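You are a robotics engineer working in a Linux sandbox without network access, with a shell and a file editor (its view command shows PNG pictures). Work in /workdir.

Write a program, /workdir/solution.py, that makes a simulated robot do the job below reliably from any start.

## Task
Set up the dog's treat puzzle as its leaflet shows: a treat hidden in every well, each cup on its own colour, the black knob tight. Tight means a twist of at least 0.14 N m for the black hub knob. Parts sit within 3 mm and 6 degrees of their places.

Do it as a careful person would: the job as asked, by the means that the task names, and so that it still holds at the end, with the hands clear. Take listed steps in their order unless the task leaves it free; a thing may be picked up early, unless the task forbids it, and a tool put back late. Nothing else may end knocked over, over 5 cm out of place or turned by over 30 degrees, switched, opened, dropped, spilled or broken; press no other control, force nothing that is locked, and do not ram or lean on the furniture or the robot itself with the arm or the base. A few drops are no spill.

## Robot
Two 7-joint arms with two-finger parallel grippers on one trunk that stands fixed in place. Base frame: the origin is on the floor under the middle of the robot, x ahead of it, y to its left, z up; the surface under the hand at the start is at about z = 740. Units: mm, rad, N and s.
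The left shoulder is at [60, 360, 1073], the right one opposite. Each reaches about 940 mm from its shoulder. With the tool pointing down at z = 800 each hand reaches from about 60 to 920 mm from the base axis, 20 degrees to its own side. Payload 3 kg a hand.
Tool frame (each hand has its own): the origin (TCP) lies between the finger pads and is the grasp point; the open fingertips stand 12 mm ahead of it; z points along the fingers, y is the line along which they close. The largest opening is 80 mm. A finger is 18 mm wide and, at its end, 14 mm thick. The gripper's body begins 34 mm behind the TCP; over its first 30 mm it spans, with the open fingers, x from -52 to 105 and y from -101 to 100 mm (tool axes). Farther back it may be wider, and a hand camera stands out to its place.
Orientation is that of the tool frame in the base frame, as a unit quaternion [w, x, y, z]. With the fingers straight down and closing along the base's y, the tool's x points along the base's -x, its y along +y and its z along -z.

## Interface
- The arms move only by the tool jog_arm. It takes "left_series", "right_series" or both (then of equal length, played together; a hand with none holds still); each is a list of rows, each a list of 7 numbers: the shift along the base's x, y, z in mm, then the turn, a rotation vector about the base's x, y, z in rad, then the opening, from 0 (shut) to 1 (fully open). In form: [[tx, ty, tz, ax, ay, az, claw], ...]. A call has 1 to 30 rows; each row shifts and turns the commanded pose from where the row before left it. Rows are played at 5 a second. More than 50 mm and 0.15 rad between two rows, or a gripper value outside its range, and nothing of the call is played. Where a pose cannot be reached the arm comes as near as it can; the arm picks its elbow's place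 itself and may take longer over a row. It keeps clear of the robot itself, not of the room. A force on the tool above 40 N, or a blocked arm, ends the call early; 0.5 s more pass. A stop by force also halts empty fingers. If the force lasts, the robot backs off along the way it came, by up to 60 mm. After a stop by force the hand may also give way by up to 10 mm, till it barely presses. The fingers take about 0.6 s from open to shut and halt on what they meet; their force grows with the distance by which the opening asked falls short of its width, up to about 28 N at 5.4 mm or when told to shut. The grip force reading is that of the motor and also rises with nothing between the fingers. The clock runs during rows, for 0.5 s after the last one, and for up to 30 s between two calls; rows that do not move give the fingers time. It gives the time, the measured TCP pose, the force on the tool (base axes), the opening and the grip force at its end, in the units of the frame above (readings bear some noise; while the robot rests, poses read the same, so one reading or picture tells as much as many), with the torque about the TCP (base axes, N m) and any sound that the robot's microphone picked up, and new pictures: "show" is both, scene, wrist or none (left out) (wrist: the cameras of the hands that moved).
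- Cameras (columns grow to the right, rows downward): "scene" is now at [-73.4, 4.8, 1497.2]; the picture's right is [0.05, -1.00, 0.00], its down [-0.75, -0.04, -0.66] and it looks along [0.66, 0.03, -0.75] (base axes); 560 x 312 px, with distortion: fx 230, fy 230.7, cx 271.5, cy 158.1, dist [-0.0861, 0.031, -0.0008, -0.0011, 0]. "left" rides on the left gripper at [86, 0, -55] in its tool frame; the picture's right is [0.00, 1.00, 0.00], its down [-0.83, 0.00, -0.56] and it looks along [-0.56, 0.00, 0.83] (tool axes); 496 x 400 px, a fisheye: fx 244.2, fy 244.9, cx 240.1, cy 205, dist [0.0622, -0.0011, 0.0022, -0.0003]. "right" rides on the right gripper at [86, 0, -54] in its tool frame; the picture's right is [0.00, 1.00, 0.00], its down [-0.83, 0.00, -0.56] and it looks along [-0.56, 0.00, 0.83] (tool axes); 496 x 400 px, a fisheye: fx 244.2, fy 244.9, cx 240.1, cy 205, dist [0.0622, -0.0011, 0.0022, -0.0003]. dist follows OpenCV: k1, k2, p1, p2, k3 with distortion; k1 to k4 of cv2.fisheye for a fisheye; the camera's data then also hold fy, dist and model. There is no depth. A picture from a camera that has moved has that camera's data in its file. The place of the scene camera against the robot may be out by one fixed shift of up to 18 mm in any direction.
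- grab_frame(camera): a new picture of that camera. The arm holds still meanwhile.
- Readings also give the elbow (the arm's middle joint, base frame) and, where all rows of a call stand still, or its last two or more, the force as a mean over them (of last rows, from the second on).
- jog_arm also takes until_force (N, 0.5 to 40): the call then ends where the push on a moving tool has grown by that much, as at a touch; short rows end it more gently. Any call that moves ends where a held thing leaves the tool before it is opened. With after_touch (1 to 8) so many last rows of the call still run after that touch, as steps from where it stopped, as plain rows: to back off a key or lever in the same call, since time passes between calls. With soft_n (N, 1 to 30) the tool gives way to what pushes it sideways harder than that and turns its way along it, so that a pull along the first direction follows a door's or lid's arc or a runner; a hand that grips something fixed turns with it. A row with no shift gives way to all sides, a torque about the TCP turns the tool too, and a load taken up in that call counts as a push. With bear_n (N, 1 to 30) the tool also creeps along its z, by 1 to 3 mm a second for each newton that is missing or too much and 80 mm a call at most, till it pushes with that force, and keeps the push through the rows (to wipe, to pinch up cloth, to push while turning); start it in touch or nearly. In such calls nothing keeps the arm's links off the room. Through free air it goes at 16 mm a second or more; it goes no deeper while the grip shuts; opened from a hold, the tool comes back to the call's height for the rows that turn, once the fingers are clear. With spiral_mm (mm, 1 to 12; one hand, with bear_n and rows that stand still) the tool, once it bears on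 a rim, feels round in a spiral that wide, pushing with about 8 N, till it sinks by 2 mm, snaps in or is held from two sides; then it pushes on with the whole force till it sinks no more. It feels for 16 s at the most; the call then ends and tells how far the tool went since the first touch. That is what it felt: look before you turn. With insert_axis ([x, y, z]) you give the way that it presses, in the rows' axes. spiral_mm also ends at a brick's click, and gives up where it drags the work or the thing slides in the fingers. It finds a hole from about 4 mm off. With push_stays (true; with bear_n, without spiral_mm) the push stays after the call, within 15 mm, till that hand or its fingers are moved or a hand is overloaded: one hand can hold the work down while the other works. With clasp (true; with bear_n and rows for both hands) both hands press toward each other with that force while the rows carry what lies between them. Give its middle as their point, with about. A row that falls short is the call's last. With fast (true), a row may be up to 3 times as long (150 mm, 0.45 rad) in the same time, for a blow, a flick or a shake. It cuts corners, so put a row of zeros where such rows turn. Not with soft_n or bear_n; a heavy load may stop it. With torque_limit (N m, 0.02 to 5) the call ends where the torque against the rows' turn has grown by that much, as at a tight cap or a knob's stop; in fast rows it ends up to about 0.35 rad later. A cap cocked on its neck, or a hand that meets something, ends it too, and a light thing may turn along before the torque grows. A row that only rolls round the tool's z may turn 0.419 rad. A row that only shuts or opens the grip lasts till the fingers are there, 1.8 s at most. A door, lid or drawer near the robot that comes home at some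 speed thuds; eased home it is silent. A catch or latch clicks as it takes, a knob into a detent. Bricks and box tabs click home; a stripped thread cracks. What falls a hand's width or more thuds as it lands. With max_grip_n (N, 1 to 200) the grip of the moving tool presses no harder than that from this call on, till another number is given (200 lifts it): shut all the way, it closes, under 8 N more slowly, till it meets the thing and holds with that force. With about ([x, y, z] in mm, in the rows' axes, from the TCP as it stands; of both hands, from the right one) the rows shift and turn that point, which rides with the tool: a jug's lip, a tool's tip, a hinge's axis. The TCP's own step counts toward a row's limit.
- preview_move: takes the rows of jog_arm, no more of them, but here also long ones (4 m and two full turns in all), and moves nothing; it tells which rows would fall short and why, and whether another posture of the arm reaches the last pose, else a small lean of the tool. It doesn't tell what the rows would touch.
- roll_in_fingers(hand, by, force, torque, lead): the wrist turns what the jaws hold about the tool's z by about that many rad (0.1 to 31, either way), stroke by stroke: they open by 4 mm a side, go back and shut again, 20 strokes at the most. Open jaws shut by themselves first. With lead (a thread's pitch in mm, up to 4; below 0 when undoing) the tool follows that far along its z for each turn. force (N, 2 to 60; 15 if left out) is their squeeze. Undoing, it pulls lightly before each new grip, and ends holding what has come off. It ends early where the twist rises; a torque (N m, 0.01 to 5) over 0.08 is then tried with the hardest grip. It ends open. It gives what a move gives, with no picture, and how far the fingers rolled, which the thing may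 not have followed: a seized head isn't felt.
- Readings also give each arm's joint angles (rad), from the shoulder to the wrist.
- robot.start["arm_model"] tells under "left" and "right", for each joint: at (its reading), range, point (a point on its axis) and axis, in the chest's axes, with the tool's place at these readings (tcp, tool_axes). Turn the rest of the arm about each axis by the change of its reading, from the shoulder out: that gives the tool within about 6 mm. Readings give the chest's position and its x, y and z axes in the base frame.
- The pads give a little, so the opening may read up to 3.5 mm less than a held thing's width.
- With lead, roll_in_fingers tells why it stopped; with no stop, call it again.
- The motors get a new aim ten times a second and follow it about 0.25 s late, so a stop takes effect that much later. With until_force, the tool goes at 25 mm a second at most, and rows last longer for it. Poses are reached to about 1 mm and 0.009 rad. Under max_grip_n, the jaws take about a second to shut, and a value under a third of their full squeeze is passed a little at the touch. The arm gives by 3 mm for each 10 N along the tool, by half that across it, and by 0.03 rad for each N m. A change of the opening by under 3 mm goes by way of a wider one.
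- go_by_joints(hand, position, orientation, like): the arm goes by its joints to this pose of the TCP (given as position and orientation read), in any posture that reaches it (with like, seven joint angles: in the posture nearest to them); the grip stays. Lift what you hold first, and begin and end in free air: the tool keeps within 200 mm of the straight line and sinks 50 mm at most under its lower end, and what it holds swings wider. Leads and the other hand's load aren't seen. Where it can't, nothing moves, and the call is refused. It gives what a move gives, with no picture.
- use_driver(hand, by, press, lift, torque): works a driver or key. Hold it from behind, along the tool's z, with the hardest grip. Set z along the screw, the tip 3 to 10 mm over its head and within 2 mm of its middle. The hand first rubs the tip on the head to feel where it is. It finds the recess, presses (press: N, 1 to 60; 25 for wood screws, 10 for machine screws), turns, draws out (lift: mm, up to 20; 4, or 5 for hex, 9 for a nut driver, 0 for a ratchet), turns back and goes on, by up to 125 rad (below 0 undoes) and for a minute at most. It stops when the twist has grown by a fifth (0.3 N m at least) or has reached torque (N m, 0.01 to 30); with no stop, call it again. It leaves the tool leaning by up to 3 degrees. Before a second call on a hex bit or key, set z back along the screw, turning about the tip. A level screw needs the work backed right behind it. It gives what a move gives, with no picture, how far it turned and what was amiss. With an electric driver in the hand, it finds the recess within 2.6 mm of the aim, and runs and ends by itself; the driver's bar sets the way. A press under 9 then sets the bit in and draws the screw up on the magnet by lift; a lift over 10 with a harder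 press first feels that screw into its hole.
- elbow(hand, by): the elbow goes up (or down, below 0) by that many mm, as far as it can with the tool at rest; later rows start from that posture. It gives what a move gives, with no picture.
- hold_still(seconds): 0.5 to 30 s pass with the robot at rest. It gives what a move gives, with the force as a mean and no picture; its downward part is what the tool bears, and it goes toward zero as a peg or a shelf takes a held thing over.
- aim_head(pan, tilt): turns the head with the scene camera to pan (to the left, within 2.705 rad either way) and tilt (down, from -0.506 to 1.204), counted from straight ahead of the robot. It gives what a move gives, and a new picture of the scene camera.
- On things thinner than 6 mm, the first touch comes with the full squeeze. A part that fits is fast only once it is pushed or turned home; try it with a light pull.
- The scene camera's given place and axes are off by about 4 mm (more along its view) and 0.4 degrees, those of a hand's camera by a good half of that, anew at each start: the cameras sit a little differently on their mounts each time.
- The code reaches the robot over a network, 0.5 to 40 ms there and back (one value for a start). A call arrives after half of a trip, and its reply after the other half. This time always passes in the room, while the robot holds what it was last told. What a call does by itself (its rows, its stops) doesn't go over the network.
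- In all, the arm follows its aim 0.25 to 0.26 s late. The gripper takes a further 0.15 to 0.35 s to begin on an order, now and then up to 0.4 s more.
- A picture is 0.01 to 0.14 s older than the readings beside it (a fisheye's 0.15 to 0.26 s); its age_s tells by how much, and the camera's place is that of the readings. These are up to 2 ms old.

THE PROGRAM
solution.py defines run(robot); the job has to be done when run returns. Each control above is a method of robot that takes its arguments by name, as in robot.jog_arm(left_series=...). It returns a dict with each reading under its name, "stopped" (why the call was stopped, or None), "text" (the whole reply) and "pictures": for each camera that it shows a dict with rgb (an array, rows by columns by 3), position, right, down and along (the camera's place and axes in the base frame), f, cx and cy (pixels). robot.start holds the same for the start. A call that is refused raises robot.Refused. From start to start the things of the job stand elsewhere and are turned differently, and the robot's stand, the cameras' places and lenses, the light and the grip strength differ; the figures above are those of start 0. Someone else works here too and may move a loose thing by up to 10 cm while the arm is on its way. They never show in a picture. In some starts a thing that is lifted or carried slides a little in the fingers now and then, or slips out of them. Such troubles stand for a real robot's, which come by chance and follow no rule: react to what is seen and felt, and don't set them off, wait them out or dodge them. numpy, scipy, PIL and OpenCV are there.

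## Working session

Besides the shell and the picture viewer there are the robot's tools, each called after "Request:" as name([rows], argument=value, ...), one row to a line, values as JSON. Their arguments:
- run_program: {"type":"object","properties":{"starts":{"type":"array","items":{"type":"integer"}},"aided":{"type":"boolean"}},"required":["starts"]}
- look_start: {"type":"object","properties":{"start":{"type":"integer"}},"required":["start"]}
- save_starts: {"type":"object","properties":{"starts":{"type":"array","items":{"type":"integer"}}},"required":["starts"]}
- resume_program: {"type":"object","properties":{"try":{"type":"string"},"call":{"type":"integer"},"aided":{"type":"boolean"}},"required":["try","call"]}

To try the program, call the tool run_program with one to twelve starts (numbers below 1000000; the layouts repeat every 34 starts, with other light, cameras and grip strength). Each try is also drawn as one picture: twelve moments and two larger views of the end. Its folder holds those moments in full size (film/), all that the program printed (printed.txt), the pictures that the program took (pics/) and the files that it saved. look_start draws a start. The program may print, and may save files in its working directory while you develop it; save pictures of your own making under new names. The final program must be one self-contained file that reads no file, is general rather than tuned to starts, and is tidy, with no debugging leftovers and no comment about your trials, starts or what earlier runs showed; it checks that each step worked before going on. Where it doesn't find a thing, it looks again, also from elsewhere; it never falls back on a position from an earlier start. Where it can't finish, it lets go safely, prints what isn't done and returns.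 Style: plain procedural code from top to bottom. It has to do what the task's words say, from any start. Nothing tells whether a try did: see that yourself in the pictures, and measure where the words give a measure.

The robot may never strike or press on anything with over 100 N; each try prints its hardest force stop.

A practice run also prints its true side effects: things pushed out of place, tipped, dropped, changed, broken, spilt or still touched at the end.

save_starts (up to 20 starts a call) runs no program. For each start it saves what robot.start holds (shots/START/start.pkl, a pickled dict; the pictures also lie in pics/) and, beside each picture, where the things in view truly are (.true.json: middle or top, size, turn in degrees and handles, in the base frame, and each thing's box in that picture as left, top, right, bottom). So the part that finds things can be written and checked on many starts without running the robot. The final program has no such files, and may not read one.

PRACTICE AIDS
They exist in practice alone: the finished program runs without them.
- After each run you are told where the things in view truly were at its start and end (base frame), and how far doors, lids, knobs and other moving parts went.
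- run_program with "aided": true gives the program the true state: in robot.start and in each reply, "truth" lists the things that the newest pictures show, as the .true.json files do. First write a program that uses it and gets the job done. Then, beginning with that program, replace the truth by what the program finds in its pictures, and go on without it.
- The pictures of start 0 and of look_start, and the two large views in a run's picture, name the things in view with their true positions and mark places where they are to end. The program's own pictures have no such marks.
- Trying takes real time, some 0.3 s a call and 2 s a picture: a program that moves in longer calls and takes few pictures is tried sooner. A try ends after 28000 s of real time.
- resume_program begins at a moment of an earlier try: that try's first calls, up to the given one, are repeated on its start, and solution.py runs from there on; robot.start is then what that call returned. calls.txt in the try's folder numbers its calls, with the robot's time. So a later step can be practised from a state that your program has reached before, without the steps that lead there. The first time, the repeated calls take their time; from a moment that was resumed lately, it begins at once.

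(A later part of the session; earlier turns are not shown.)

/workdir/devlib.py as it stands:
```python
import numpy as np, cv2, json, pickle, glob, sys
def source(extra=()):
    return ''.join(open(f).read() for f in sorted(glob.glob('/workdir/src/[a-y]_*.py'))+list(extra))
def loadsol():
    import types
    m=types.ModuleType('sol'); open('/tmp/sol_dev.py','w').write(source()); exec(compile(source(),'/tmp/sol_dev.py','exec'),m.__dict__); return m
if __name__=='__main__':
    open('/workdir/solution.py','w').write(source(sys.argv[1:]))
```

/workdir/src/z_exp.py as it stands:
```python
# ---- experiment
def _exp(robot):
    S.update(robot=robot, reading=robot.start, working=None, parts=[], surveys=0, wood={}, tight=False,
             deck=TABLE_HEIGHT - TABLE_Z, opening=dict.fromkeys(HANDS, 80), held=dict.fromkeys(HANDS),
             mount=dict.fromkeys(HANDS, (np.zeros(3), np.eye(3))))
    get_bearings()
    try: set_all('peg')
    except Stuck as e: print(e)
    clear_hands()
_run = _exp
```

```bash
cd /workdir; cat src/b_motion.py
```

```text
# ---------------------------------------------------------------- moving the arms

WRIST_RANGE = 142 * DEG
# Joint angles: of an arm that is out of the way, of one whose hand is low in front of the robot, and of both arms
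# when the hands face each other with crossed fingers.
REST = np.array([-0.13, -0.62, 0.21, 2.18, 0.12, 1.57, 0.04])
READY = np.array([-0.05, -0.18, 0.39, 2.71, 0.12, 0.6, 0.24])
FACING = dict(left=[0.05, 0.19, 0.37, 2.51, 1.92, 1.34, -0.38], right=[-0.08, 0.11, 0.23, 2.61, 1.7, 1.49, -1.95])


def tool(hand):
    w, x, y, z = S['reading'][hand + '_orientation']
    return np.array(S['reading'][hand + '_position'], float), Rotation.from_quat([x, y, z, w]).as_matrix()


def shoulder(hand):
    return np.array([60.0, 360 * SIDE[hand], 1073])


def bearing(hand, point):
    away = point - shoulder(hand)
    return np.arctan2(away[1], away[0])


def middle_yaw(hand, point):
    """The tool's yaw with the last joint in the middle of its range."""
    return bearing(hand, point) - SIDE[hand] * 45 * DEG


def spare_reach(hand, pose):
    """How much farther the arm could stretch at this pose."""
    along = pose[1][:, 2]
    away = pose[0] - 207 * along - shoulder(hand)
    return 718 - np.hypot(norm(away - (away @ along) * along) - 88, away @ along)


def last_joint(hand, pose):
    """How far the last joint is from the middle of its range, with the elbow up."""
    x, y, _ = to_local(pose, shoulder(hand) + (150 + 35 * np.sqrt(max(0, spare_reach(hand, pose)))) * Z)
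    return wrap(np.arctan2(y, x) + SIDE[hand] * 45 * DEG)


def wrist_turn(hand, pose):
    """How far the tool is spun from its middle yaw. A tool that leans may be spun by over half a turn."""
    spin = wrap(lean_and_yaw(pose[1] @ DOWN)[1] - middle_yaw(hand, pose[0]))
    if abs(spin) < WRIST_RANGE:
        return spin
    joint = last_joint(hand, pose)
    return joint + wrap(spin - joint)


def between(hand, start, end, step, turn_step=0.14):
    """Poses from start (left out) to end; the wrist turns the way that stays inside its range."""
    leans = [lean_and_yaw(pose[1] @ DOWN)[0] for pose in (start, end)]
    yaws = [middle_yaw(hand, pose[0]) + wrist_turn(hand, pose) for pose in (start, end)]
    angle = np.hypot(norm(leans[1] - leans[0]), yaws[1] - yaws[0]) + 0.3 * norm(leans[1] - leans[0])
    count = int(np.ceil(max(norm(end[0] - start[0]) / step, angle / turn_step, 1)))
    return [(start[0] + (end[0] - start[0]) * t,
             turn(leans[0] + (leans[1] - leans[0]) * t) @ turn(Z * (yaws[0] + (yaws[1] - yaws[0]) * t)) @ DOWN)
            for t in np.arange(1, count + 1) / count]


def path_through(hand, poses, step, turn_step=0.14):
    path = [tool(hand)]
    for pose in poses:
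        path += between(hand, path[-1], pose, step, turn_step)
    return path


def rows_of(hand, path):
    return [[float(v) for v in (*(b[0] - a[0]), *turn_vector(b[1] @ a[1].T), S['opening'][hand] / 80)]
            for a, b in zip(path, path[1:])]


def play(hand, path, rest=0, **options):
    """Play a path, then some rows at rest. Returns whether it ran to its end."""
    rows = rows_of(hand, path + path[-1:] * rest)
    for first in range(0, len(rows), 30):
        S['reading'] = S['robot'].jog_arm(**{hand + '_series': rows[first:first + 30]}, **options)
        if S['reading']['stopped']:
            return False
    return True


def move(hand, pose, step=40, **options):
    return play(hand, path_through(hand, [pose], step), **options)


def nudge(hand, shift, step=40, **options):
    return move(hand, shifted(tool(hand), shift), step, **options)


def set_opening(hand, opening):
    """Open or shut the fingers; returns their width."""
    S['opening'][hand] = opening
    play(hand, [tool(hand)], rest=1)
    return S['reading'][hand + '_grip_width']


def arm(hand, angles):
    """For rows of joint angles: a point on each joint's axis, those axes, the tool's place and its axes."""
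    model, points, axes = S['robot'].start['arm_model'][hand], [], []
    shift = np.tile(S['reading']['chest position'], (len(angles), 1))
    R = np.tile(np.transpose(S['reading']['chest axes']), (len(angles), 1, 1))
    for point, axis, change in zip(model['point'], model['axis'], (angles - model['at']).T):
        points.append(R @ point + shift)
        axes.append(R @ axis)
        R = R @ Rotation.from_rotvec(np.outer(change, axis)).as_matrix()
        shift = points[-1] - R @ point
    return np.stack(points, 1), np.stack(axes, 1), R @ model['tcp'] + shift, R @ np.transpose(model['tool_axes'])


def pose_in(hand, posture):
    return next(zip(*arm(hand, np.array([posture]))[2:]))


def follow(hand, angles, pose):
    """The joint angles after a short step to a pose, moved as little as can be, and the way that leaves the tool be."""
    points, axes, place, R = arm(hand, angles)
    ways, gains, effects = np.linalg.svd(np.concatenate([np.cross(axes, place[:, None] - points) / 300, axes], 2))
    miss = np.c_[(pose[0] - place) / 300, turn_vector(pose[1] @ R.transpose(0, 2, 1))]
    change = np.einsum('nij,nj,njk,nk->ni', ways[..., :6], gains / (gains ** 2 + 1e-3), effects, miss)
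    return angles + change, ways[..., 6]


def postures(hand):
    """The arm's joint angles, then those with the elbow swung ever farther to either side and the tool at rest."""
    found = [np.array([S['reading'][hand + '_joint angles']] * 2)]
    swing = follow(hand, found[0], tool(hand))[1] * [[1], [-1]]
    for _ in range(9):
        angles, way = follow(hand, found[-1] + 0.2 * swing, tool(hand))
        swing = way * np.sign(np.sum(way * swing, 1, keepdims=True))
        found.append(angles)
    return np.concatenate(found)[1:]


def elbow_room(hand, angles):
    """For rows of joint angles, the gap between the forearm and the fridge."""
    points, axes = arm(hand, angles)[:2]
    balls = [np.linspace(points[:, 3] + side * axes[:, 3], points[:, 4] + side * axes[:, 5], 5) for side in (60, -60)]
    return distances(np.reshape(balls, (-1, 3)), *boxed(fridge())).reshape(-1, len(angles)).min(0) - 60


def rate_postures(hand, path):
    """Postures from which the arm may begin a path, and their costs: inf if it would lack room on the way."""
    track = [postures(hand)]
    for pose in path[1:]:
        track.append(follow(hand, track[-1], pose)[0])
    low, high = np.transpose(S['robot'].start['arm_model'][hand]['range'])
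    spare = np.minimum(track[1:] - low, high - track[1:]).min(axis=(0, 2))
    room = elbow_room(hand, np.concatenate(track)).reshape(len(track), -1).min(0)
    costs = np.maximum(0, 20 - room) / 8 + 8 * np.maximum(0, 0.12 - spare) + 0.8 * track[-1][:, 2] ** 2
    costs[0] -= 0.4
    return track[0], np.where((room > -3) & (spare > -0.05), costs, np.inf)


def moving_points(hand):
    """The hand and what it holds, in the tool frame."""
    points = [hand_points(max(S['opening'][hand], S['reading'][hand + '_grip_width']))]
    if S['held'][hand]:
        points.append(corners_of(*S['held'][hand]))
    return np.concatenate(points)


def raised(pose, points, over_deck):
    """The pose, lifted if need be till all the points are that high over the deck."""
    return shifted(pose, Z * max(0, S['base'][0][2] + over_deck - to_world(pose, points)[:, 2].min()))


def cleared(pose, points):
    """The pose, moved if need be till the points are above all the parts and off the fridge."""
    pose = raised(pose, points, 47)
    while gap(to_world(pose, points), boxed(fridge())) < 3:
        pose = shifted(pose, -8 * Y)
    return pose


def route(hand, end):
    """Poses that lead up, across above all the parts, round the leaflet if need be, and down."""
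    start, points = tool(hand), moving_points(hand)
    for limit in (np.inf, 100, 40, -20):
        corners = [shifted(pose, -X * max(0, pose[0][0] - S['bench'][0][0] - limit)) for pose in (start, end)]
        across = [cleared(pose, points) for pose in corners[:1] + between(hand, *corners, 60, 0.4)]
        if all(gap(to_world(pose, points), boxed(leaflet())) > 15 for pose in across[1:-1]):
            break
    poses = [raised(start, points, 47)] + across + [raised(end, points, 47)]
    return [a for a, b in zip(poses, poses[1:] + [end]) if norm(b[0] - a[0]) + 100 * norm(b[1] - a[1]) > 0.01] + [end]


def take_postures(hand, series, poses):
    """Go by the joints to each of the poses that the arm can take, in the posture nearest to the one given for it."""
    for angles, (position, R) in zip(series, poses):
        with suppress(S['robot'].Refused):
            S['reading'] = S['robot'].go_by_joints(hand=hand, like=angles.tolist(), position=position.tolist(),
                                                   orientation=np.roll(Rotation.from_matrix(R).as_quat(), 1).tolist())


def swing_elbow(hand, swing):
    """Take the arm through these postures, with the tool at rest above the parts."""
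    move(hand, raised(tool(hand), moving_points(hand), 55))
    take_postures(hand, swing, [tool(hand)] * len(swing))


def unwind(hand, posture=REST):
    """Take the arm by its joints to a posture, keeping the hand well above the parts."""
    points = moving_points(hand)
    move(hand, raised(tool(hand), points, 80))
    series = np.linspace(S['reading'][hand + '_joint angles'], posture, 8)[1:]
    take_postures(hand, series, [raised(pose, points, 100) for pose in zip(*arm(hand, series)[2:])])


def take_turn(hand):
    """Get the other arm out of the way, and this one out of a posture in which its wrist is bent over."""
    if S['working'] not in (hand, None):
        park(S['working'])
    S['working'], angles = hand, S['reading'][hand + '_joint angles']
    if abs(angles[4]) > 1.5 or angles[5] < 0.1:
        unwind(hand, READY if S['held'][hand] else REST)


def can_travel(hand, end):
    """Whether the arm can get to a pose."""
    take_turn(hand)
    path = path_through(hand, route(hand, end), 48)
    if rate_postures(hand, path)[1].min() == np.inf:
        return False
    rows = rows_of(hand, path[:-1:1 + len(path) // 20] + path[-1:])
    try:
        return 'fall short' not in S['robot'].preview_move(**{hand + '_series': rows})['text']
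    except S['robot'].Refused:
        return False


def travel(hand, end, opening=None):
    """Go to a pose through free air, with the other arm out of the way. Returns whether the tool got there."""
    take_turn(hand)
    if opening is not None:
        S['opening'][hand] = opening
    for tries_left in (2, 1, 0):
        path = path_through(hand, route(hand, end), 31 if S['held'][hand] else 48)
        starts, costs = rate_postures(hand, path)
        if np.argmin(costs) == 0 or not tries_left:
            break
        swing_elbow(hand, starts[np.argmin(costs):0:-6][::-1])
    if costs[0] < np.inf:
        play(hand, path, rest=3)
    return norm(tool(hand)[0] - end[0]) < 8 and norm(turn_vector(tool(hand)[1] @ end[1].T)) < 0.08


def park(hand):
    rest = pose_in(hand, REST)
    if not travel(hand, rest):
        unwind(hand)
    if norm(tool(hand)[0] - rest[0]) > 100:
        raise Stuck(f"the {hand} arm can't get out of the way")
    S['working'] = None
```

```bash
cd /workdir; export OMP_NUM_THREADS=1; python3 devlib.py src/z_dev.py src/z_exp.py; timeout 560 python3 t11.py > /tmp/t11.txt 2>&1; grep -c . /tmp/t11.txt; grep -n "NO PLAN" /tmp/t11.txt | cut -c1-400; grep -n "sk[0-9]" /tmp/t11.txt | cut -c1-400
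```

```text
34
15:14 | [705.  52.] | 97s | treat [l [151. 260.] t90 pick15 put15 sl90 via[-90. 280.]] [l [-90. 280.] t90 pick30 put30 sl30 via[-90. 280.]] | peg [r [ 166. -262.] t87 pick18 put15 sl90 sk12 via[-160. -200.]] [l [-160. -200.] t90 pick52 put38 sl0]
23:22 | [655. -48.] | 54s | treat [r [-207.    3.] t0 pick12 put0 sl0 sk12 narrow via[-160.    0.]] | treat [r [-212.   45.] t90 pick30 put45 sl15 via[-160.   40.]] | peg [l [-238.  -38.] t87 pick42 put45 sl0]
34:33 | [705. -48.] | 32s | peg [r [ 248. -259.] t0 pick61 put60 sl0 sk12 via[-90. 200.]]
```

Request:
run_program(starts=[33,67,101,135], aided=true)

```text
start 33: the program ran to its end; ended at 335 s after 185 calls; force stops 0; side effects: none; picture: runs/031_start33/film.png
truly, at the start (base frame, mm): liver treat middle [459.0, 6.0, 748.0], turned -66.0 degrees; liver treat middle [554.0, -98.0, 757.0], turned 60.0 degrees; liver treat middle [558.0, 167.0, 757.0], turned -68.0 degrees; liver treat middle [415.0, -60.0, 748.0], turned 114.0 degrees; liver treat middle [544.0, -394.0, 757.0], turned -145.0 degrees; liver treat middle [410.0, -205.0, 748.0], turned 29.0 degrees; liver treat middle [528.0, -251.0, 757.0], turned -61.0 degrees; red hiding cup middle [770.0, -253.0, 766.0], turned -90.0 degrees; yellow hiding cup middle [770.0, -328.0, 766.0], turned -90.0 degrees; green hiding cup middle [770.0, -403.0, 766.0], turned -90.0 degrees; orange sliding cover middle [486.0, 128.0, 760.0], turned -47.0 degrees; white locking peg middle [953.0, -307.0, 762.0], turned 78.0 degrees; orange sliding cover middle [494.0, 210.0, 761.0], turned -17.0 degrees; white locking peg middle [838.0, -414.0, 771.0], turned -65.0 degrees; purple spinner wheel middle [760.0, 202.0, 759.0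], turned -90.0 degrees; black hub knob middle [461.0, -117.0, 749.0], turned 101.0 degrees
truly, at the end (base frame, mm): liver treat middle [459.0, 6.0, 748.0], turned -66.0 degrees; liver treat middle [554.0, -98.0, 757.0], turned 60.0 degrees; liver treat middle [558.0, 167.0, 757.0], turned -68.0 degrees; liver treat middle [415.0, -60.0, 748.0], turned 114.0 degrees; liver treat middle [544.0, -394.0, 757.0], turned -145.0 degrees; liver treat middle [410.0, -205.0, 748.0], turned 29.0 degrees; liver treat middle [528.0, -251.0, 757.0], turned -61.0 degrees; red hiding cup middle [770.0, -253.0, 766.0], turned -90.0 degrees; yellow hiding cup middle [770.0, -328.0, 766.0], turned -90.0 degrees; green hiding cup middle [770.0, -403.0, 766.0], turned -90.0 degrees; orange sliding cover middle [486.0, 128.0, 760.0], turned -47.0 degrees; white locking peg middle [717.0, -143.0, 782.0], turned -72.0 degrees; orange sliding cover middle [494.0, 210.0, 761.0], turned -17.0 degrees; white locking peg middle [718.0, 47.0, 782.0], turned -35.0 degrees; purple spinner wheel middle [760.0, 202.0, 759.0], turned -90.0 degrees; black hub knob middle [461.0, -117.0, 749.0], turned 101.0 degrees

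start 67: the program ran to its end; ended at 336 s after 186 calls; force stops 0; side effects: none; picture: runs/031_start67/film.png
truly, at the start (base frame, mm): liver treat middle [459.0, 6.0, 748.0], turned -66.0 degrees; liver treat middle [554.0, -98.0, 757.0], turned 60.0 degrees; liver treat middle [558.0, 167.0, 757.0], turned -68.0 degrees; liver treat middle [415.0, -60.0, 748.0], turned 114.0 degrees; liver treat middle [544.0, -394.0, 757.0], turned -145.0 degrees; liver treat middle [410.0, -205.0, 748.0], turned 29.0 degrees; liver treat middle [528.0, -251.0, 757.0], turned -61.0 degrees; red hiding cup middle [770.0, -253.0, 766.0], turned -90.0 degrees; yellow hiding cup middle [770.0, -328.0, 766.0], turned -90.0 degrees; green hiding cup middle [770.0, -403.0, 766.0], turned -90.0 degrees; orange sliding cover middle [486.0, 128.0, 760.0], turned -47.0 degrees; white locking peg middle [953.0, -307.0, 762.0], turned 78.0 degrees; orange sliding cover middle [494.0, 211.0, 761.0], turned -17.0 degrees; white locking peg middle [838.0, -414.0, 771.0], turned -65.0 degrees; purple spinner wheel middle [760.0, 202.0, 759.0], turned -90.0 degrees; black hub knob middle [461.0, -117.0, 749.0], turned 101.0 degrees
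truly, at the end (base frame, mm): liver treat middle [459.0, 6.0, 748.0], turned -66.0 degrees; liver treat middle [554.0, -98.0, 757.0], turned 60.0 degrees; liver treat middle [558.0, 167.0, 757.0], turned -68.0 degrees; liver treat middle [415.0, -60.0, 748.0], turned 114.0 degrees; liver treat middle [544.0, -394.0, 757.0], turned -145.0 degrees; liver treat middle [410.0, -205.0, 748.0], turned 29.0 degrees; liver treat middle [528.0, -251.0, 757.0], turned -61.0 degrees; red hiding cup middle [770.0, -253.0, 766.0], turned -90.0 degrees; yellow hiding cup middle [770.0, -328.0, 766.0], turned -90.0 degrees; green hiding cup middle [770.0, -403.0, 766.0], turned -90.0 degrees; orange sliding cover middle [486.0, 128.0, 760.0], turned -47.0 degrees; white locking peg middle [717.0, -143.0, 782.0], turned -71.0 degrees; orange sliding cover middle [494.0, 211.0, 761.0], turned -17.0 degrees; white locking peg middle [718.0, 46.0, 782.0], turned -35.0 degrees; purple spinner wheel middle [760.0, 202.0, 759.0], turned -90.0 degrees; black hub knob middle [461.0, -117.0, 749.0], turned 101.0 degrees

start 101: the program ran to its end; ended at 428 s after 214 calls; force stops 0; side effects: none; picture: runs/031_start101/film.png
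truly, at the start (base frame, mm): liver treat middle [459.0, 6.0, 748.0], turned -66.0 degrees; liver treat middle [554.0, -98.0, 757.0], turned 60.0 degrees; liver treat middle [558.0, 167.0, 757.0], turned -68.0 degrees; liver treat middle [415.0, -60.0, 748.0], turned 114.0 degrees; liver treat middle [544.0, -394.0, 757.0], turned -145.0 degrees; liver treat middle [410.0, -205.0, 748.0], turned 29.0 degrees; liver treat middle [528.0, -251.0, 757.0], turned -61.0 degrees; red hiding cup middle [770.0, -253.0, 766.0], turned -90.0 degrees; yellow hiding cup middle [770.0, -328.0, 766.0], turned -90.0 degrees; green hiding cup middle [770.0, -403.0, 766.0], turned -90.0 degrees; orange sliding cover middle [486.0, 128.0, 760.0], turned -47.0 degrees; white locking peg middle [953.0, -307.0, 762.0], turned 78.0 degrees; orange sliding cover middle [494.0, 210.0, 761.0], turned -17.0 degrees; white locking peg middle [838.0, -414.0, 771.0], turned -65.0 degrees; purple spinner wheel middle [760.0, 202.0, 759.0], turned -90.0 degrees; black hub knob middle [461.0, -117.0, 749.0], turned 101.0 degrees
truly, at the end (base frame, mm): liver treat middle [459.0, 6.0, 748.0], turned -66.0 degrees; liver treat middle [554.0, -98.0, 757.0], turned 60.0 degrees; liver treat middle [558.0, 167.0, 757.0], turned -68.0 degrees; liver treat middle [415.0, -60.0, 748.0], turned 114.0 degrees; liver treat middle [544.0, -394.0, 757.0], turned -145.0 degrees; liver treat middle [410.0, -205.0, 748.0], turned 29.0 degrees; liver treat middle [528.0, -251.0, 757.0], turned -61.0 degrees; red hiding cup middle [770.0, -253.0, 766.0], turned -90.0 degrees; yellow hiding cup middle [770.0, -328.0, 766.0], turned -90.0 degrees; green hiding cup middle [770.0, -403.0, 766.0], turned -90.0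 degrees; orange sliding cover middle [486.0, 128.0, 760.0], turned -47.0 degrees; white locking peg middle [717.0, -144.0, 782.0], turned -70.0 degrees; orange sliding cover middle [494.0, 210.0, 761.0], turned -17.0 degrees; white locking peg middle [718.0, 47.0, 782.0], turned -35.0 degrees; purple spinner wheel middle [760.0, 202.0, 759.0], turned -90.0 degrees; black hub knob middle [461.0, -117.0, 749.0], turned 101.0 degrees

start 135: the program ran to its end; ended at 349 s after 198 calls; force stops 0; side effects: none; picture: runs/031_start135/film.png
truly, at the start (base frame, mm): liver treat middle [459.0, 6.0, 748.0], turned -66.0 degrees; liver treat middle [554.0, -98.0, 757.0], turned 60.0 degrees; liver treat middle [558.0, 167.0, 757.0], turned -68.0 degrees; liver treat middle [415.0, -60.0, 748.0], turned 114.0 degrees; liver treat middle [544.0, -394.0, 757.0], turned -145.0 degrees; liver treat middle [410.0, -205.0, 748.0], turned 29.0 degrees; liver treat middle [528.0, -251.0, 757.0], turned -61.0 degrees; red hiding cup middle [770.0, -253.0, 766.0], turned -90.0 degrees; yellow hiding cup middle [770.0, -328.0, 766.0], turned -90.0 degrees; green hiding cup middle [770.0, -403.0, 766.0], turned -90.0 degrees; orange sliding cover middle [486.0, 128.0, 760.0], turned -47.0 degrees; white locking peg middle [953.0, -307.0, 762.0], turned 78.0 degrees; orange sliding cover middle [494.0, 210.0, 761.0], turned -17.0 degrees; white locking peg middle [838.0, -414.0, 771.0], turned -65.0 degrees; purple spinner wheel middle [760.0, 202.0, 759.0], turned -90.0 degrees; black hub knob middle [461.0, -117.0, 749.0], turned 101.0 degrees
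truly, at the end (base frame, mm): liver treat middle [459.0, 6.0, 748.0], turned -66.0 degrees; liver treat middle [554.0, -98.0, 757.0], turned 60.0 degrees; liver treat middle [558.0, 167.0, 757.0], turned -68.0 degrees; liver treat middle [415.0, -60.0, 748.0], turned 114.0 degrees; liver treat middle [544.0, -394.0, 757.0], turned -145.0 degrees; liver treat middle [410.0, -205.0, 748.0], turned 29.0 degrees; liver treat middle [528.0, -251.0, 757.0], turned -61.0 degrees; red hiding cup middle [770.0, -253.0, 766.0], turned -90.0 degrees; yellow hiding cup middle [770.0, -328.0, 766.0], turned -90.0 degrees; green hiding cup middle [770.0, -403.0, 766.0], turned -90.0 degrees; orange sliding cover middle [486.0, 128.0, 760.0], turned -47.0 degrees; white locking peg middle [717.0, -143.0, 782.0], turned 18.0 degrees; orange sliding cover middle [494.0, 210.0, 761.0], turned -17.0 degrees; white locking peg middle [718.0, 46.0, 782.0], turned -34.0 degrees; purple spinner wheel middle [760.0, 202.0, 759.0], turned -90.0 degrees; black hub knob middle [461.0, -117.0, 749.0], turned 101.0 degrees
```

```bash
cd /workdir; cat lg.sh; for s in 33 101 135; do echo == $s; grep -n -i "stop\|touch" runs/031_start$s/log.txt | cut -c1-170 | head -14; done; cat runs/031_start101/printed.txt | head
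```

```text
#!/bin/bash
# lg.sh run [from [to]] : log lines by call number
awk -v a=${2:-0} -v b=${3:-99999} '{ if (match($2,/^#[0-9]+$/)) n=substr($2,2)+0; if (n>=a && n<=b) print }' runs/$1/log.txt | grep -v '^        [a-z]' | sed -E "s/ F \[[^]]*\] T \[[^]]*\]//; s/jog_arm //; s/\{'until_force': ([0-9]+)\}/uf\1/; s/ +/ /g; s/\| STOP TOUCH/TOUCH/; s/^ *[0-9.]+ //" | cut -c1-${W:-170}
== 33
8: 112.6 #85  > jog_arm {'until_force': 2} [-35.7 -44.6  11.8] F [0.6, 0.4, 0.5] T [-0.01, 0.01, 0.0] w 0.0 | STOP TOUCH 
9: 113.3 #86 touch_deck -> 775.8
49: 261.6 #142    > jog_arm {'until_force': 4} [ 239.3 -264.3    1.5] F [0.7, 0.2, -0.3] T [-0.01, 0.01, 0.04] w 41.1 | STOP TOUCH 
54: 280.6 #151    > jog_arm {'until_force': 2} [ -84.7 -230.8   11.7] F [0.1, -0.3, -0.1] T [0.03, -0.01, -0.01] w 22.1 | STOP TOUCH 
63: 318.8 #175    > jog_arm {'until_force': 4} [ 11.7 -95.5  23.7] F [0.1, 0.3, 0.2] T [0.0, 0.02, 0.02] w 22.1 | STOP TOUCH 
== 101
7: 109.2 #82  > jog_arm {'until_force': 2} [-33.6 -44.5  11.5] F [-0.2, 0.1, -0.1] T [-0.02, -0.01, 0.02] w 0.0 | STOP TOUCH 
8: 109.9 #83 touch_deck -> 776.0
48: 252.8 #134   > jog_arm {'until_force': 3} [ 240.1 -265.7   12.6] F [-1.3, 0.1, 0.3] T [-0.03, 0.02, -0.03] w 41.1 | STOP TOUCH 
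49: 253.8 #135   > jog_arm {'until_force': 3} [ 240.1 -266.1   12.5] F [-0.3, 0.1, 0.1] T [0.0, -0.02, 0.0] w 41.1 | STOP TOUCH 
60: 350.6 #160    > jog_arm {'until_force': 4} [ 239.6 -265.    -0.5] F [0.7, 0.0, 0.8] T [-0.02, 0.01, -0.02] w 40.8 | STOP TOUCH 
65: 369.5 #169    > jog_arm {'until_force': 2} [ -82.9 -229.4    9.5] F [-0.2, -0.1, -0.7] T [0.0, -0.04, -0.04] w 22.0 | STOP TOUCH 
74: 407.9 #196    > jog_arm {'until_force': 4} [ 12.8 -93.8  24.7] F [-0.6, 0.1, -0.2] T [0.04, 0.0, -0.02] w 21.7 | STOP TOUCH 
== 135
8: 114.6 #86  > jog_arm {'until_force': 2} [-35.3 -45.1  12.5] F [-0.2, 0.3, 0.0] T [-0.01, 0.01, 0.02] w 0.0 | STOP TOUCH 
9: 115.3 #87 touch_deck -> 776.0
39: 178.6 #107    > jog_arm {'until_force': 4} [13.  95.5 24.6] F [0.8, -0.6, 0.3] T [0.0, -0.02, -0.02] w 21.8 | STOP TOUCH 
50: 264.8 #142   > jog_arm {'until_force': 3} [ 240.4 -264.8    4.5] F [0.0, -0.2, -0.4] T [0.03, 0.03, 0.03] w 40.7 | STOP TOUCH 
53: 278.4 #148    > jog_arm {} [ -69.7 -230.3   84.7] F [0.3, 0.5, -0.4] T [-0.01, -0.02, 0.01] w 0.0 | STOP stopped in row 12 (right hand): the held thing left the tool;
```

```bash
cd /workdir; cat src/a_shapes.py src/c_camera.py
```

```text
"""Set up the dog's treat puzzle as its leaflet shows.

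The program finds the puzzle's base, calibrates both hand cameras on it and surveys the table. It then
takes the leaflet's steps in order: treats, covers, pegs, wheel, knob, cups. Each part is measured by
fitting its outline to close pictures, gripped where the hand has room, set in by touch and looked at again.

Lengths are in mm, angles in rad. A pose is a pair (position, rotation matrix) in the robot's frame.
"""
from contextlib import suppress
from functools import lru_cache
from itertools import islice

import cv2
import numpy as np
from numpy.linalg import norm
from scipy.spatial.transform import Rotation

S = {}  # what is known: the robot, its last reading, the base's pose, the parts


class Stuck(Exception):
    """A step can't be done."""


# ---------------------------------------------------------------- poses

X, Y, Z = np.eye(3)
DOWN = np.diag([-1.0, 1.0, -1.0])
DEG = np.pi / 180


def turn(vector):
    return cv2.Rodrigues(np.asarray(vector, float))[0]


def turn_vector(R):
    return Rotation.from_matrix(R).as_rotvec()


def wrap(angle, period=2 * np.pi):
    return (angle + period / 2) % period - period / 2


def to_world(pose, points):
    return np.asarray(points, float) @ pose[1].T + pose[0]


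def to_local(pose, points):
    return (np.asarray(points, float) - pose[0]) @ pose[1]


def compose(outer, inner):
    return to_world(outer, inner[0]), outer[1] @ inner[1]


def inverse(pose):
    return -pose[0] @ pose[1], pose[1].T


def shifted(pose, shift):
    return pose[0] + shift, pose[1]


def lean_and_yaw(R):
    """Split a rotation into a turn about the vertical and the lean (a rotation vector) that follows it."""
    axis = np.array([-R[1, 2], R[0, 2], 0])
    lean = (axis / norm(axis) if norm(axis) > 1e-9 else X) * np.arctan2(norm(axis), R[2, 2])
    flat = turn(-lean) @ R
    return lean, np.arctan2(flat[1, 0], flat[0, 0])


def tilt_of(pose):
    return np.arccos(np.clip(pose[1][2, 2], -1, 1))


# ---------------------------------------------------------------- shapes
# A shape is a list of convex pieces; a piece is its corner points and whether it is round.

def lathe(profile, x=0.0, y=0.0):
    a = np.arange(32) * np.pi / 16
    return np.concatenate([np.c_[x + r * np.cos(a), y + r * np.sin(a), np.full(32, z)] for r, z in profile]), True


def block(xs, ys, zs):
    return np.array([[x, y, z] for x in xs for y in ys for z in zs], float), False


def plate(profile, cut):
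    return np.array([[sx * a, sy * b, z] for x, y, z in profile for sx in (1, -1) for sy in (1, -1)
                     for a, b in ((x, y - cut), (x - cut, y))], float), False


# The parts in the leaflet's order, each about its middle and standing as it is to end.
CUP = [lathe([(22, -17), (22, -8), (20, 11.6), (13.5, 16.6)])]
SHAPE = {
    'treat': [lathe([(10, -8), (11, -6.5), (11, 5.0), (9.5, 7.4)])],
    'cover': [plate([(24.8, 20.8, -15), (24.8, 20.8, -9.3)], 4),
              plate([(11.7, 8.8, -9), (11.7, 8.8, 13.2), (9.7, 6.8, 14.7)], 2)],
    'peg': [lathe([(5.8, -22), (5.8, -8)]), lathe([(10.6, -8), (11.3, 14.7), (6, 22)])],
    'wheel': [lathe([(49, -10), (49, -4)]), lathe([(13.7, -4), (13.7, 10)]),
              block((-4, 4), (29, 46), (-4, 7)), block((-4, 4), (-46, -29), (-4, 7))],
    'knob': [lathe([(15, -8.5), (15, 2.6), (11.6, 7.6)])],
    'green': CUP, 'yellow': CUP, 'red': CUP}
CUPS = 'green', 'yellow', 'red'
NAME = {kind: kind + ' cup' * (kind in CUPS) for kind in SHAPE}
COUNT = dict(treat=7, cover=2, peg=2, wheel=1, knob=1, green=1, yellow=1, red=1)
HEIGHT = dict(treat=16, cover=30, peg=44, wheel=20, knob=17, green=34, yellow=34, red=34)
WIDTH = dict(treat=22, cover=18, peg=23, wheel=28, knob=30, green=43, yellow=43, red=43)  # where it is gripped

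# The base, from the middle of its deck; x points the way that the covers slide shut.
BOARD_Z, TABLE_Z, TRACK_Y = -27, -36, 95
RING_WELLS = [(75, 0), (-69.6, -34), (-69.6, 34)]
OPEN_WELLS = [(50, TRACK_Y), (50, -TRACK_Y), (0, 29), (0, -29)]
WELLS = OPEN_WELLS + RING_WELLS
PEG_HOLES = [(12, TRACK_Y), (12, -TRACK_Y)]
RINGS = [lathe([(17.5, 0), (17.5, 6)], *at) for at in RING_WELLS]
RAILS = [block((-12, 85), (y + 15 * s, y + 27 * s), (7, 10)) for y in (TRACK_Y, -TRACK_Y) for s in (1, -1)]
WALLS = [block((-100, 85), (y + 22 * s, y + 27 * s), (0, 7)) for y in (TRACK_Y, -TRACK_Y) for s in (1, -1)]
POST = lathe([(5, 0), (5, 20), (4, 32)])
BODY = block((-103, 103), (-128, 128), (BOARD_Z, 0))
TUNNELS = [block((-12, 85), (y - 27, y + 27), (0, 10)) for y in (TRACK_Y, -TRACK_Y)]  # no room for fingers in there

# What stands round the base, from where the base is first seen.
TABLE_HEIGHT = 740  # over the floor, roughly
TABLE = block((-455, 310), (-430, 430), (-200, TABLE_Z))
BOARD = block((-196.5, 136.5), (-400, 400), (TABLE_Z, BOARD_Z))
HOLDERS = [lathe([(11, BOARD_Z), (11, BOARD_Z + 14)], -30, y) for y in (-215, -285)]
FRIDGE = block((-450, 400), (505, 1100), (-750, 1100))
PANEL = block((234, 900), (440, 1100), (-750, 1100))  # the wall that stands out beyond the fridge
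LEAFLET = block((0, 315), (-211, 211), (-250, 0))
LEAFLET_POSE = np.array([148.0, 0, TABLE_Z]), turn(-60 * DEG * Y)

# The robot.
HANDS = ('left', 'right')
SIDE = dict(left=1, right=-1)
CAMERA = np.array([86.0, 0, -55])


def grid(xs, ys, zs):
    return np.stack(np.meshgrid(xs, ys, zs), -1).reshape(-1, 3)


@lru_cache
def finger_points(opening):
    rows = ((12, 14), (6, 14), (0, 15), (-8, 17), (-16, 22), (-25, 26), (-34, 28))
    one = np.concatenate([grid(np.linspace(-9, 9, 4), opening / 2 + np.linspace(0, t, 4), [z]) for z, t in rows])
    return np.concatenate([one, one * [1, -1, 1]])


@lru_cache
def hand_points(opening):
    """Points on the fingers, the gripper's body, the box and the camera on it, and the wrist, in the tool frame."""
    span = np.linspace(-101, 101, 21)
    return np.concatenate([
        finger_points(opening), grid([-20, -7, 7, 20], span, [-34]), grid([-25, 25], span, [-55, -78, -100]),
        grid([-52, -41, -30], [-21, -7, 7, 21], [-40, -61, -82]), grid([45, 60], [0], [-66]),
        np.array([91, 0, -62]) + grid([-11, 0, 11], [-13, 0, 13], [-9, 9]) @ turn(-34 * DEG * Y).T,
        lathe([(50, -110), (58, -150), (62, -200)])[0][::3]])


def corners_of(kind, pose):
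    return to_world(pose, np.concatenate([piece[0] for piece in SHAPE[kind]]))


def solids_of(parts):
    return [(part['pose'], piece) for part in parts for piece in SHAPE[part['kind']]]


def on_base(place):
    return to_world(S['base'], place), S['base'][1]


def leaflet():
    return [(compose(S['bench'], LEAFLET_POSE), LEAFLET)]


def fridge():
    return [(S['bench'], FRIDGE), (S['bench'], PANEL)]


def ground():
    """What a part can rest on, as solids: pairs of a pose and a piece."""
    return ([(S['bench'], piece) for piece in [TABLE, BOARD] + HOLDERS]
            + [(S['base'], piece) for piece in [BODY, POST] + RINGS + WALLS + TUNNELS])


def obstacles():
    return boxed(ground() + leaflet() + fridge() + solids_of(S['parts']))


def boxed(solids):
    """The boxes and cylinders round solids, as arrays: middles, axes, half sizes, which are round."""
    low, high = (np.array([limit(piece[0], 0) for _, piece in solids]) for limit in (np.min, np.max))
    return (np.array([to_world(pose, middle) for (pose, _), middle in zip(solids, (low + high) / 2)]),
            np.array([pose[1] for pose, _ in solids]), (high - low) / 2, np.array([piece[1] for _, piece in solids]))


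def distances(points, middles, axes, halves, round_ones):
    """The signed distance from each box or cylinder to each point."""
    offset = np.abs((points - middles[:, None]) @ axes)
    offset[round_ones, :, :2] = np.hypot(offset[round_ones, :, :1], offset[round_ones, :, 1:2]) * [1, 0]
    x, y, z = np.moveaxis(offset - halves[:, None], 2, 0)
    outside = np.sqrt(np.maximum(x, 0) ** 2 + np.maximum(y, 0) ** 2 + np.maximum(z, 0) ** 2)
    return outside + np.minimum(np.maximum(np.maximum(x, y), z), 0)


def gap(points, boxes):
    """The least gap between a cloud of points and boxes, or 50 if there is more room than that."""
    middle = points.mean(0)
    near = distances(middle[None], *boxes)[:, 0] < norm(points - middle, axis=1).max() + 50
    return distances(points, *[array[near] for array in boxes]).min(initial=50)


def off_table(point):
    """How far a point lies beyond the table's edge; less than 0 within it."""
    low, high = TABLE[0].min(0), TABLE[0].max(0)
    return (np.abs(to_local(S['bench'], point) - (low + high) / 2) - (high - low) / 2)[:2].max()


def floor_at(points):
    """The height of the deck, the board or the table under points."""
    height = S['bench'][0][2] + TABLE_Z
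    for pose, piece in ((S['bench'], BOARD), (S['base'], BODY)):
        low, high = piece[0].min(0), piece[0].max(0)
        at = to_local(pose, points)[..., :2]
        height = np.where(np.all((at > low[:2]) & (at < high[:2]), axis=-1), pose[0][2] + high[2], height)
    return height


# ---------------------------------------------------------------- cameras

def project(picture, points):
    """The pixels at which a hand camera sees points."""
    q = to_local(picture['pose'], points)
    r = np.hypot(q[..., 0], q[..., 1]) + 1e-9
    angle = np.arctan2(r, q[..., 2])
    scale = angle * np.polyval([*picture['dist'][::-1], 1], angle ** 2) / r
    return q[..., :2] * scale[..., None] * [picture['f'], picture['fy']] + [picture['cx'], picture['cy']]


def rays(picture, pixels):
    """The directions in which a hand camera sees pixels."""
    q = (np.asarray(pixels, float) - [picture['cx'], picture['cy']]) / [picture['f'], picture['fy']]
    r = angle = norm(q, axis=-1, keepdims=True) + 1e-9
    for _ in range(6):
        angle = r / np.polyval([*picture['dist'][::-1], 1], angle ** 2)
    return np.concatenate([q / r * np.sin(angle), np.cos(angle)], -1) @ picture['pose'][1].T


def given_pose(picture):
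    u, _, vt = np.linalg.svd(np.array([picture['right'], picture['down'], picture['along']], float).T)
    return np.array(picture['position'], float), u @ vt


def look(hand):
    """Take a picture with a hand's camera."""
    picture = dict(S['robot'].grab_frame(camera=hand)['pictures'][hand])
    picture.update(hand=hand, tool=tool(hand), opening=S['reading'][hand + '_grip_width'])
    picture['pose'] = compose(given_pose(picture), S['mount'][hand])
    return prepare(picture)


def has_room(pose):
    return gap(to_world(pose, hand_points(60)), obstacles()) > 22


def look_from(hand, pose):
    """Take a picture from a pose, drawn in to where the arm reaches; None if there is no room for the hand."""
    pose = shifted(pose, turn(Z * bearing(hand, pose[0])) @ X * min(0, spare_reach(hand, pose) - 12))
    if not has_room(pose) or not can_travel(hand, pose):
        return None
    travel(hand, pose, None if S['held'][hand] else 60)
    return look(hand)


def view_pose(hand, target, span, wrist, lean, aim):
    """The tool pose that shows a target from span away, in the direction aim of the tool frame."""
    outward = turn(Z * bearing(hand, target)) @ X
    R = turn(np.cross(outward, Z) * lean) @ turn(Z * (middle_yaw(hand, target) + wrist)) @ DOWN
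    return target - R @ (CAMERA + span * np.array(aim) / norm(aim)), R


def view_cost(target, sight, earlier):
    """The cost of seeing a point from a direction: from low down, as before, or without the table behind it."""
    alike = max([sight @ (p['pose'][0] - target) / norm(p['pose'][0] - target) for p in earlier] + [0])
    return (12 * max(0, np.arccos(sight[2]) - 0.65) + 12 * max(0, 0.7 - np.arccos(min(alike, 1)))
            + 0.25 * max(0, off_table(target - 44 * sight) + 16))


def look_at(hand, target, earlier=(), span=170):
    """Take a picture of a point from above, from another side than in the earlier pictures."""
    take_turn(hand)
    here, boxes, options = tool(hand), obstacles(), []
    for lean in (0, 0.35, 0.7):
        for wrist in np.arange(-135, 136, 22.5) * DEG:
            for aim in ((-0.7, 0, 1), (-0.15, 0, 1), (-0.45, 0.55, 1), (-0.45, -0.55, 1)):
                for farther in (0, 60, 130):
                    pose = view_pose(hand, target, span + farther, wrist, lean, aim)
                    sight = (to_world(pose, CAMERA) - target) / (span + farther)
                    cost = abs(wrist - wrist_turn(hand, here)) + 2 * lean + farther / 25
                    if spare_reach(hand, pose) > 12 and abs(wrist_turn(hand, pose)) < WRIST_RANGE:
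                        options.append((cost + view_cost(target, sight, earlier), pose))
    poses = (pose for _, pose in sorted(options, key=lambda option: option[0])
             if gap(np.linspace(to_world(pose, CAMERA), target, 14)[:-3], boxes) > 12 and has_room(pose))
    return next(filter(None, (look_from(hand, pose) for pose in islice(poses, 80))), None)
```

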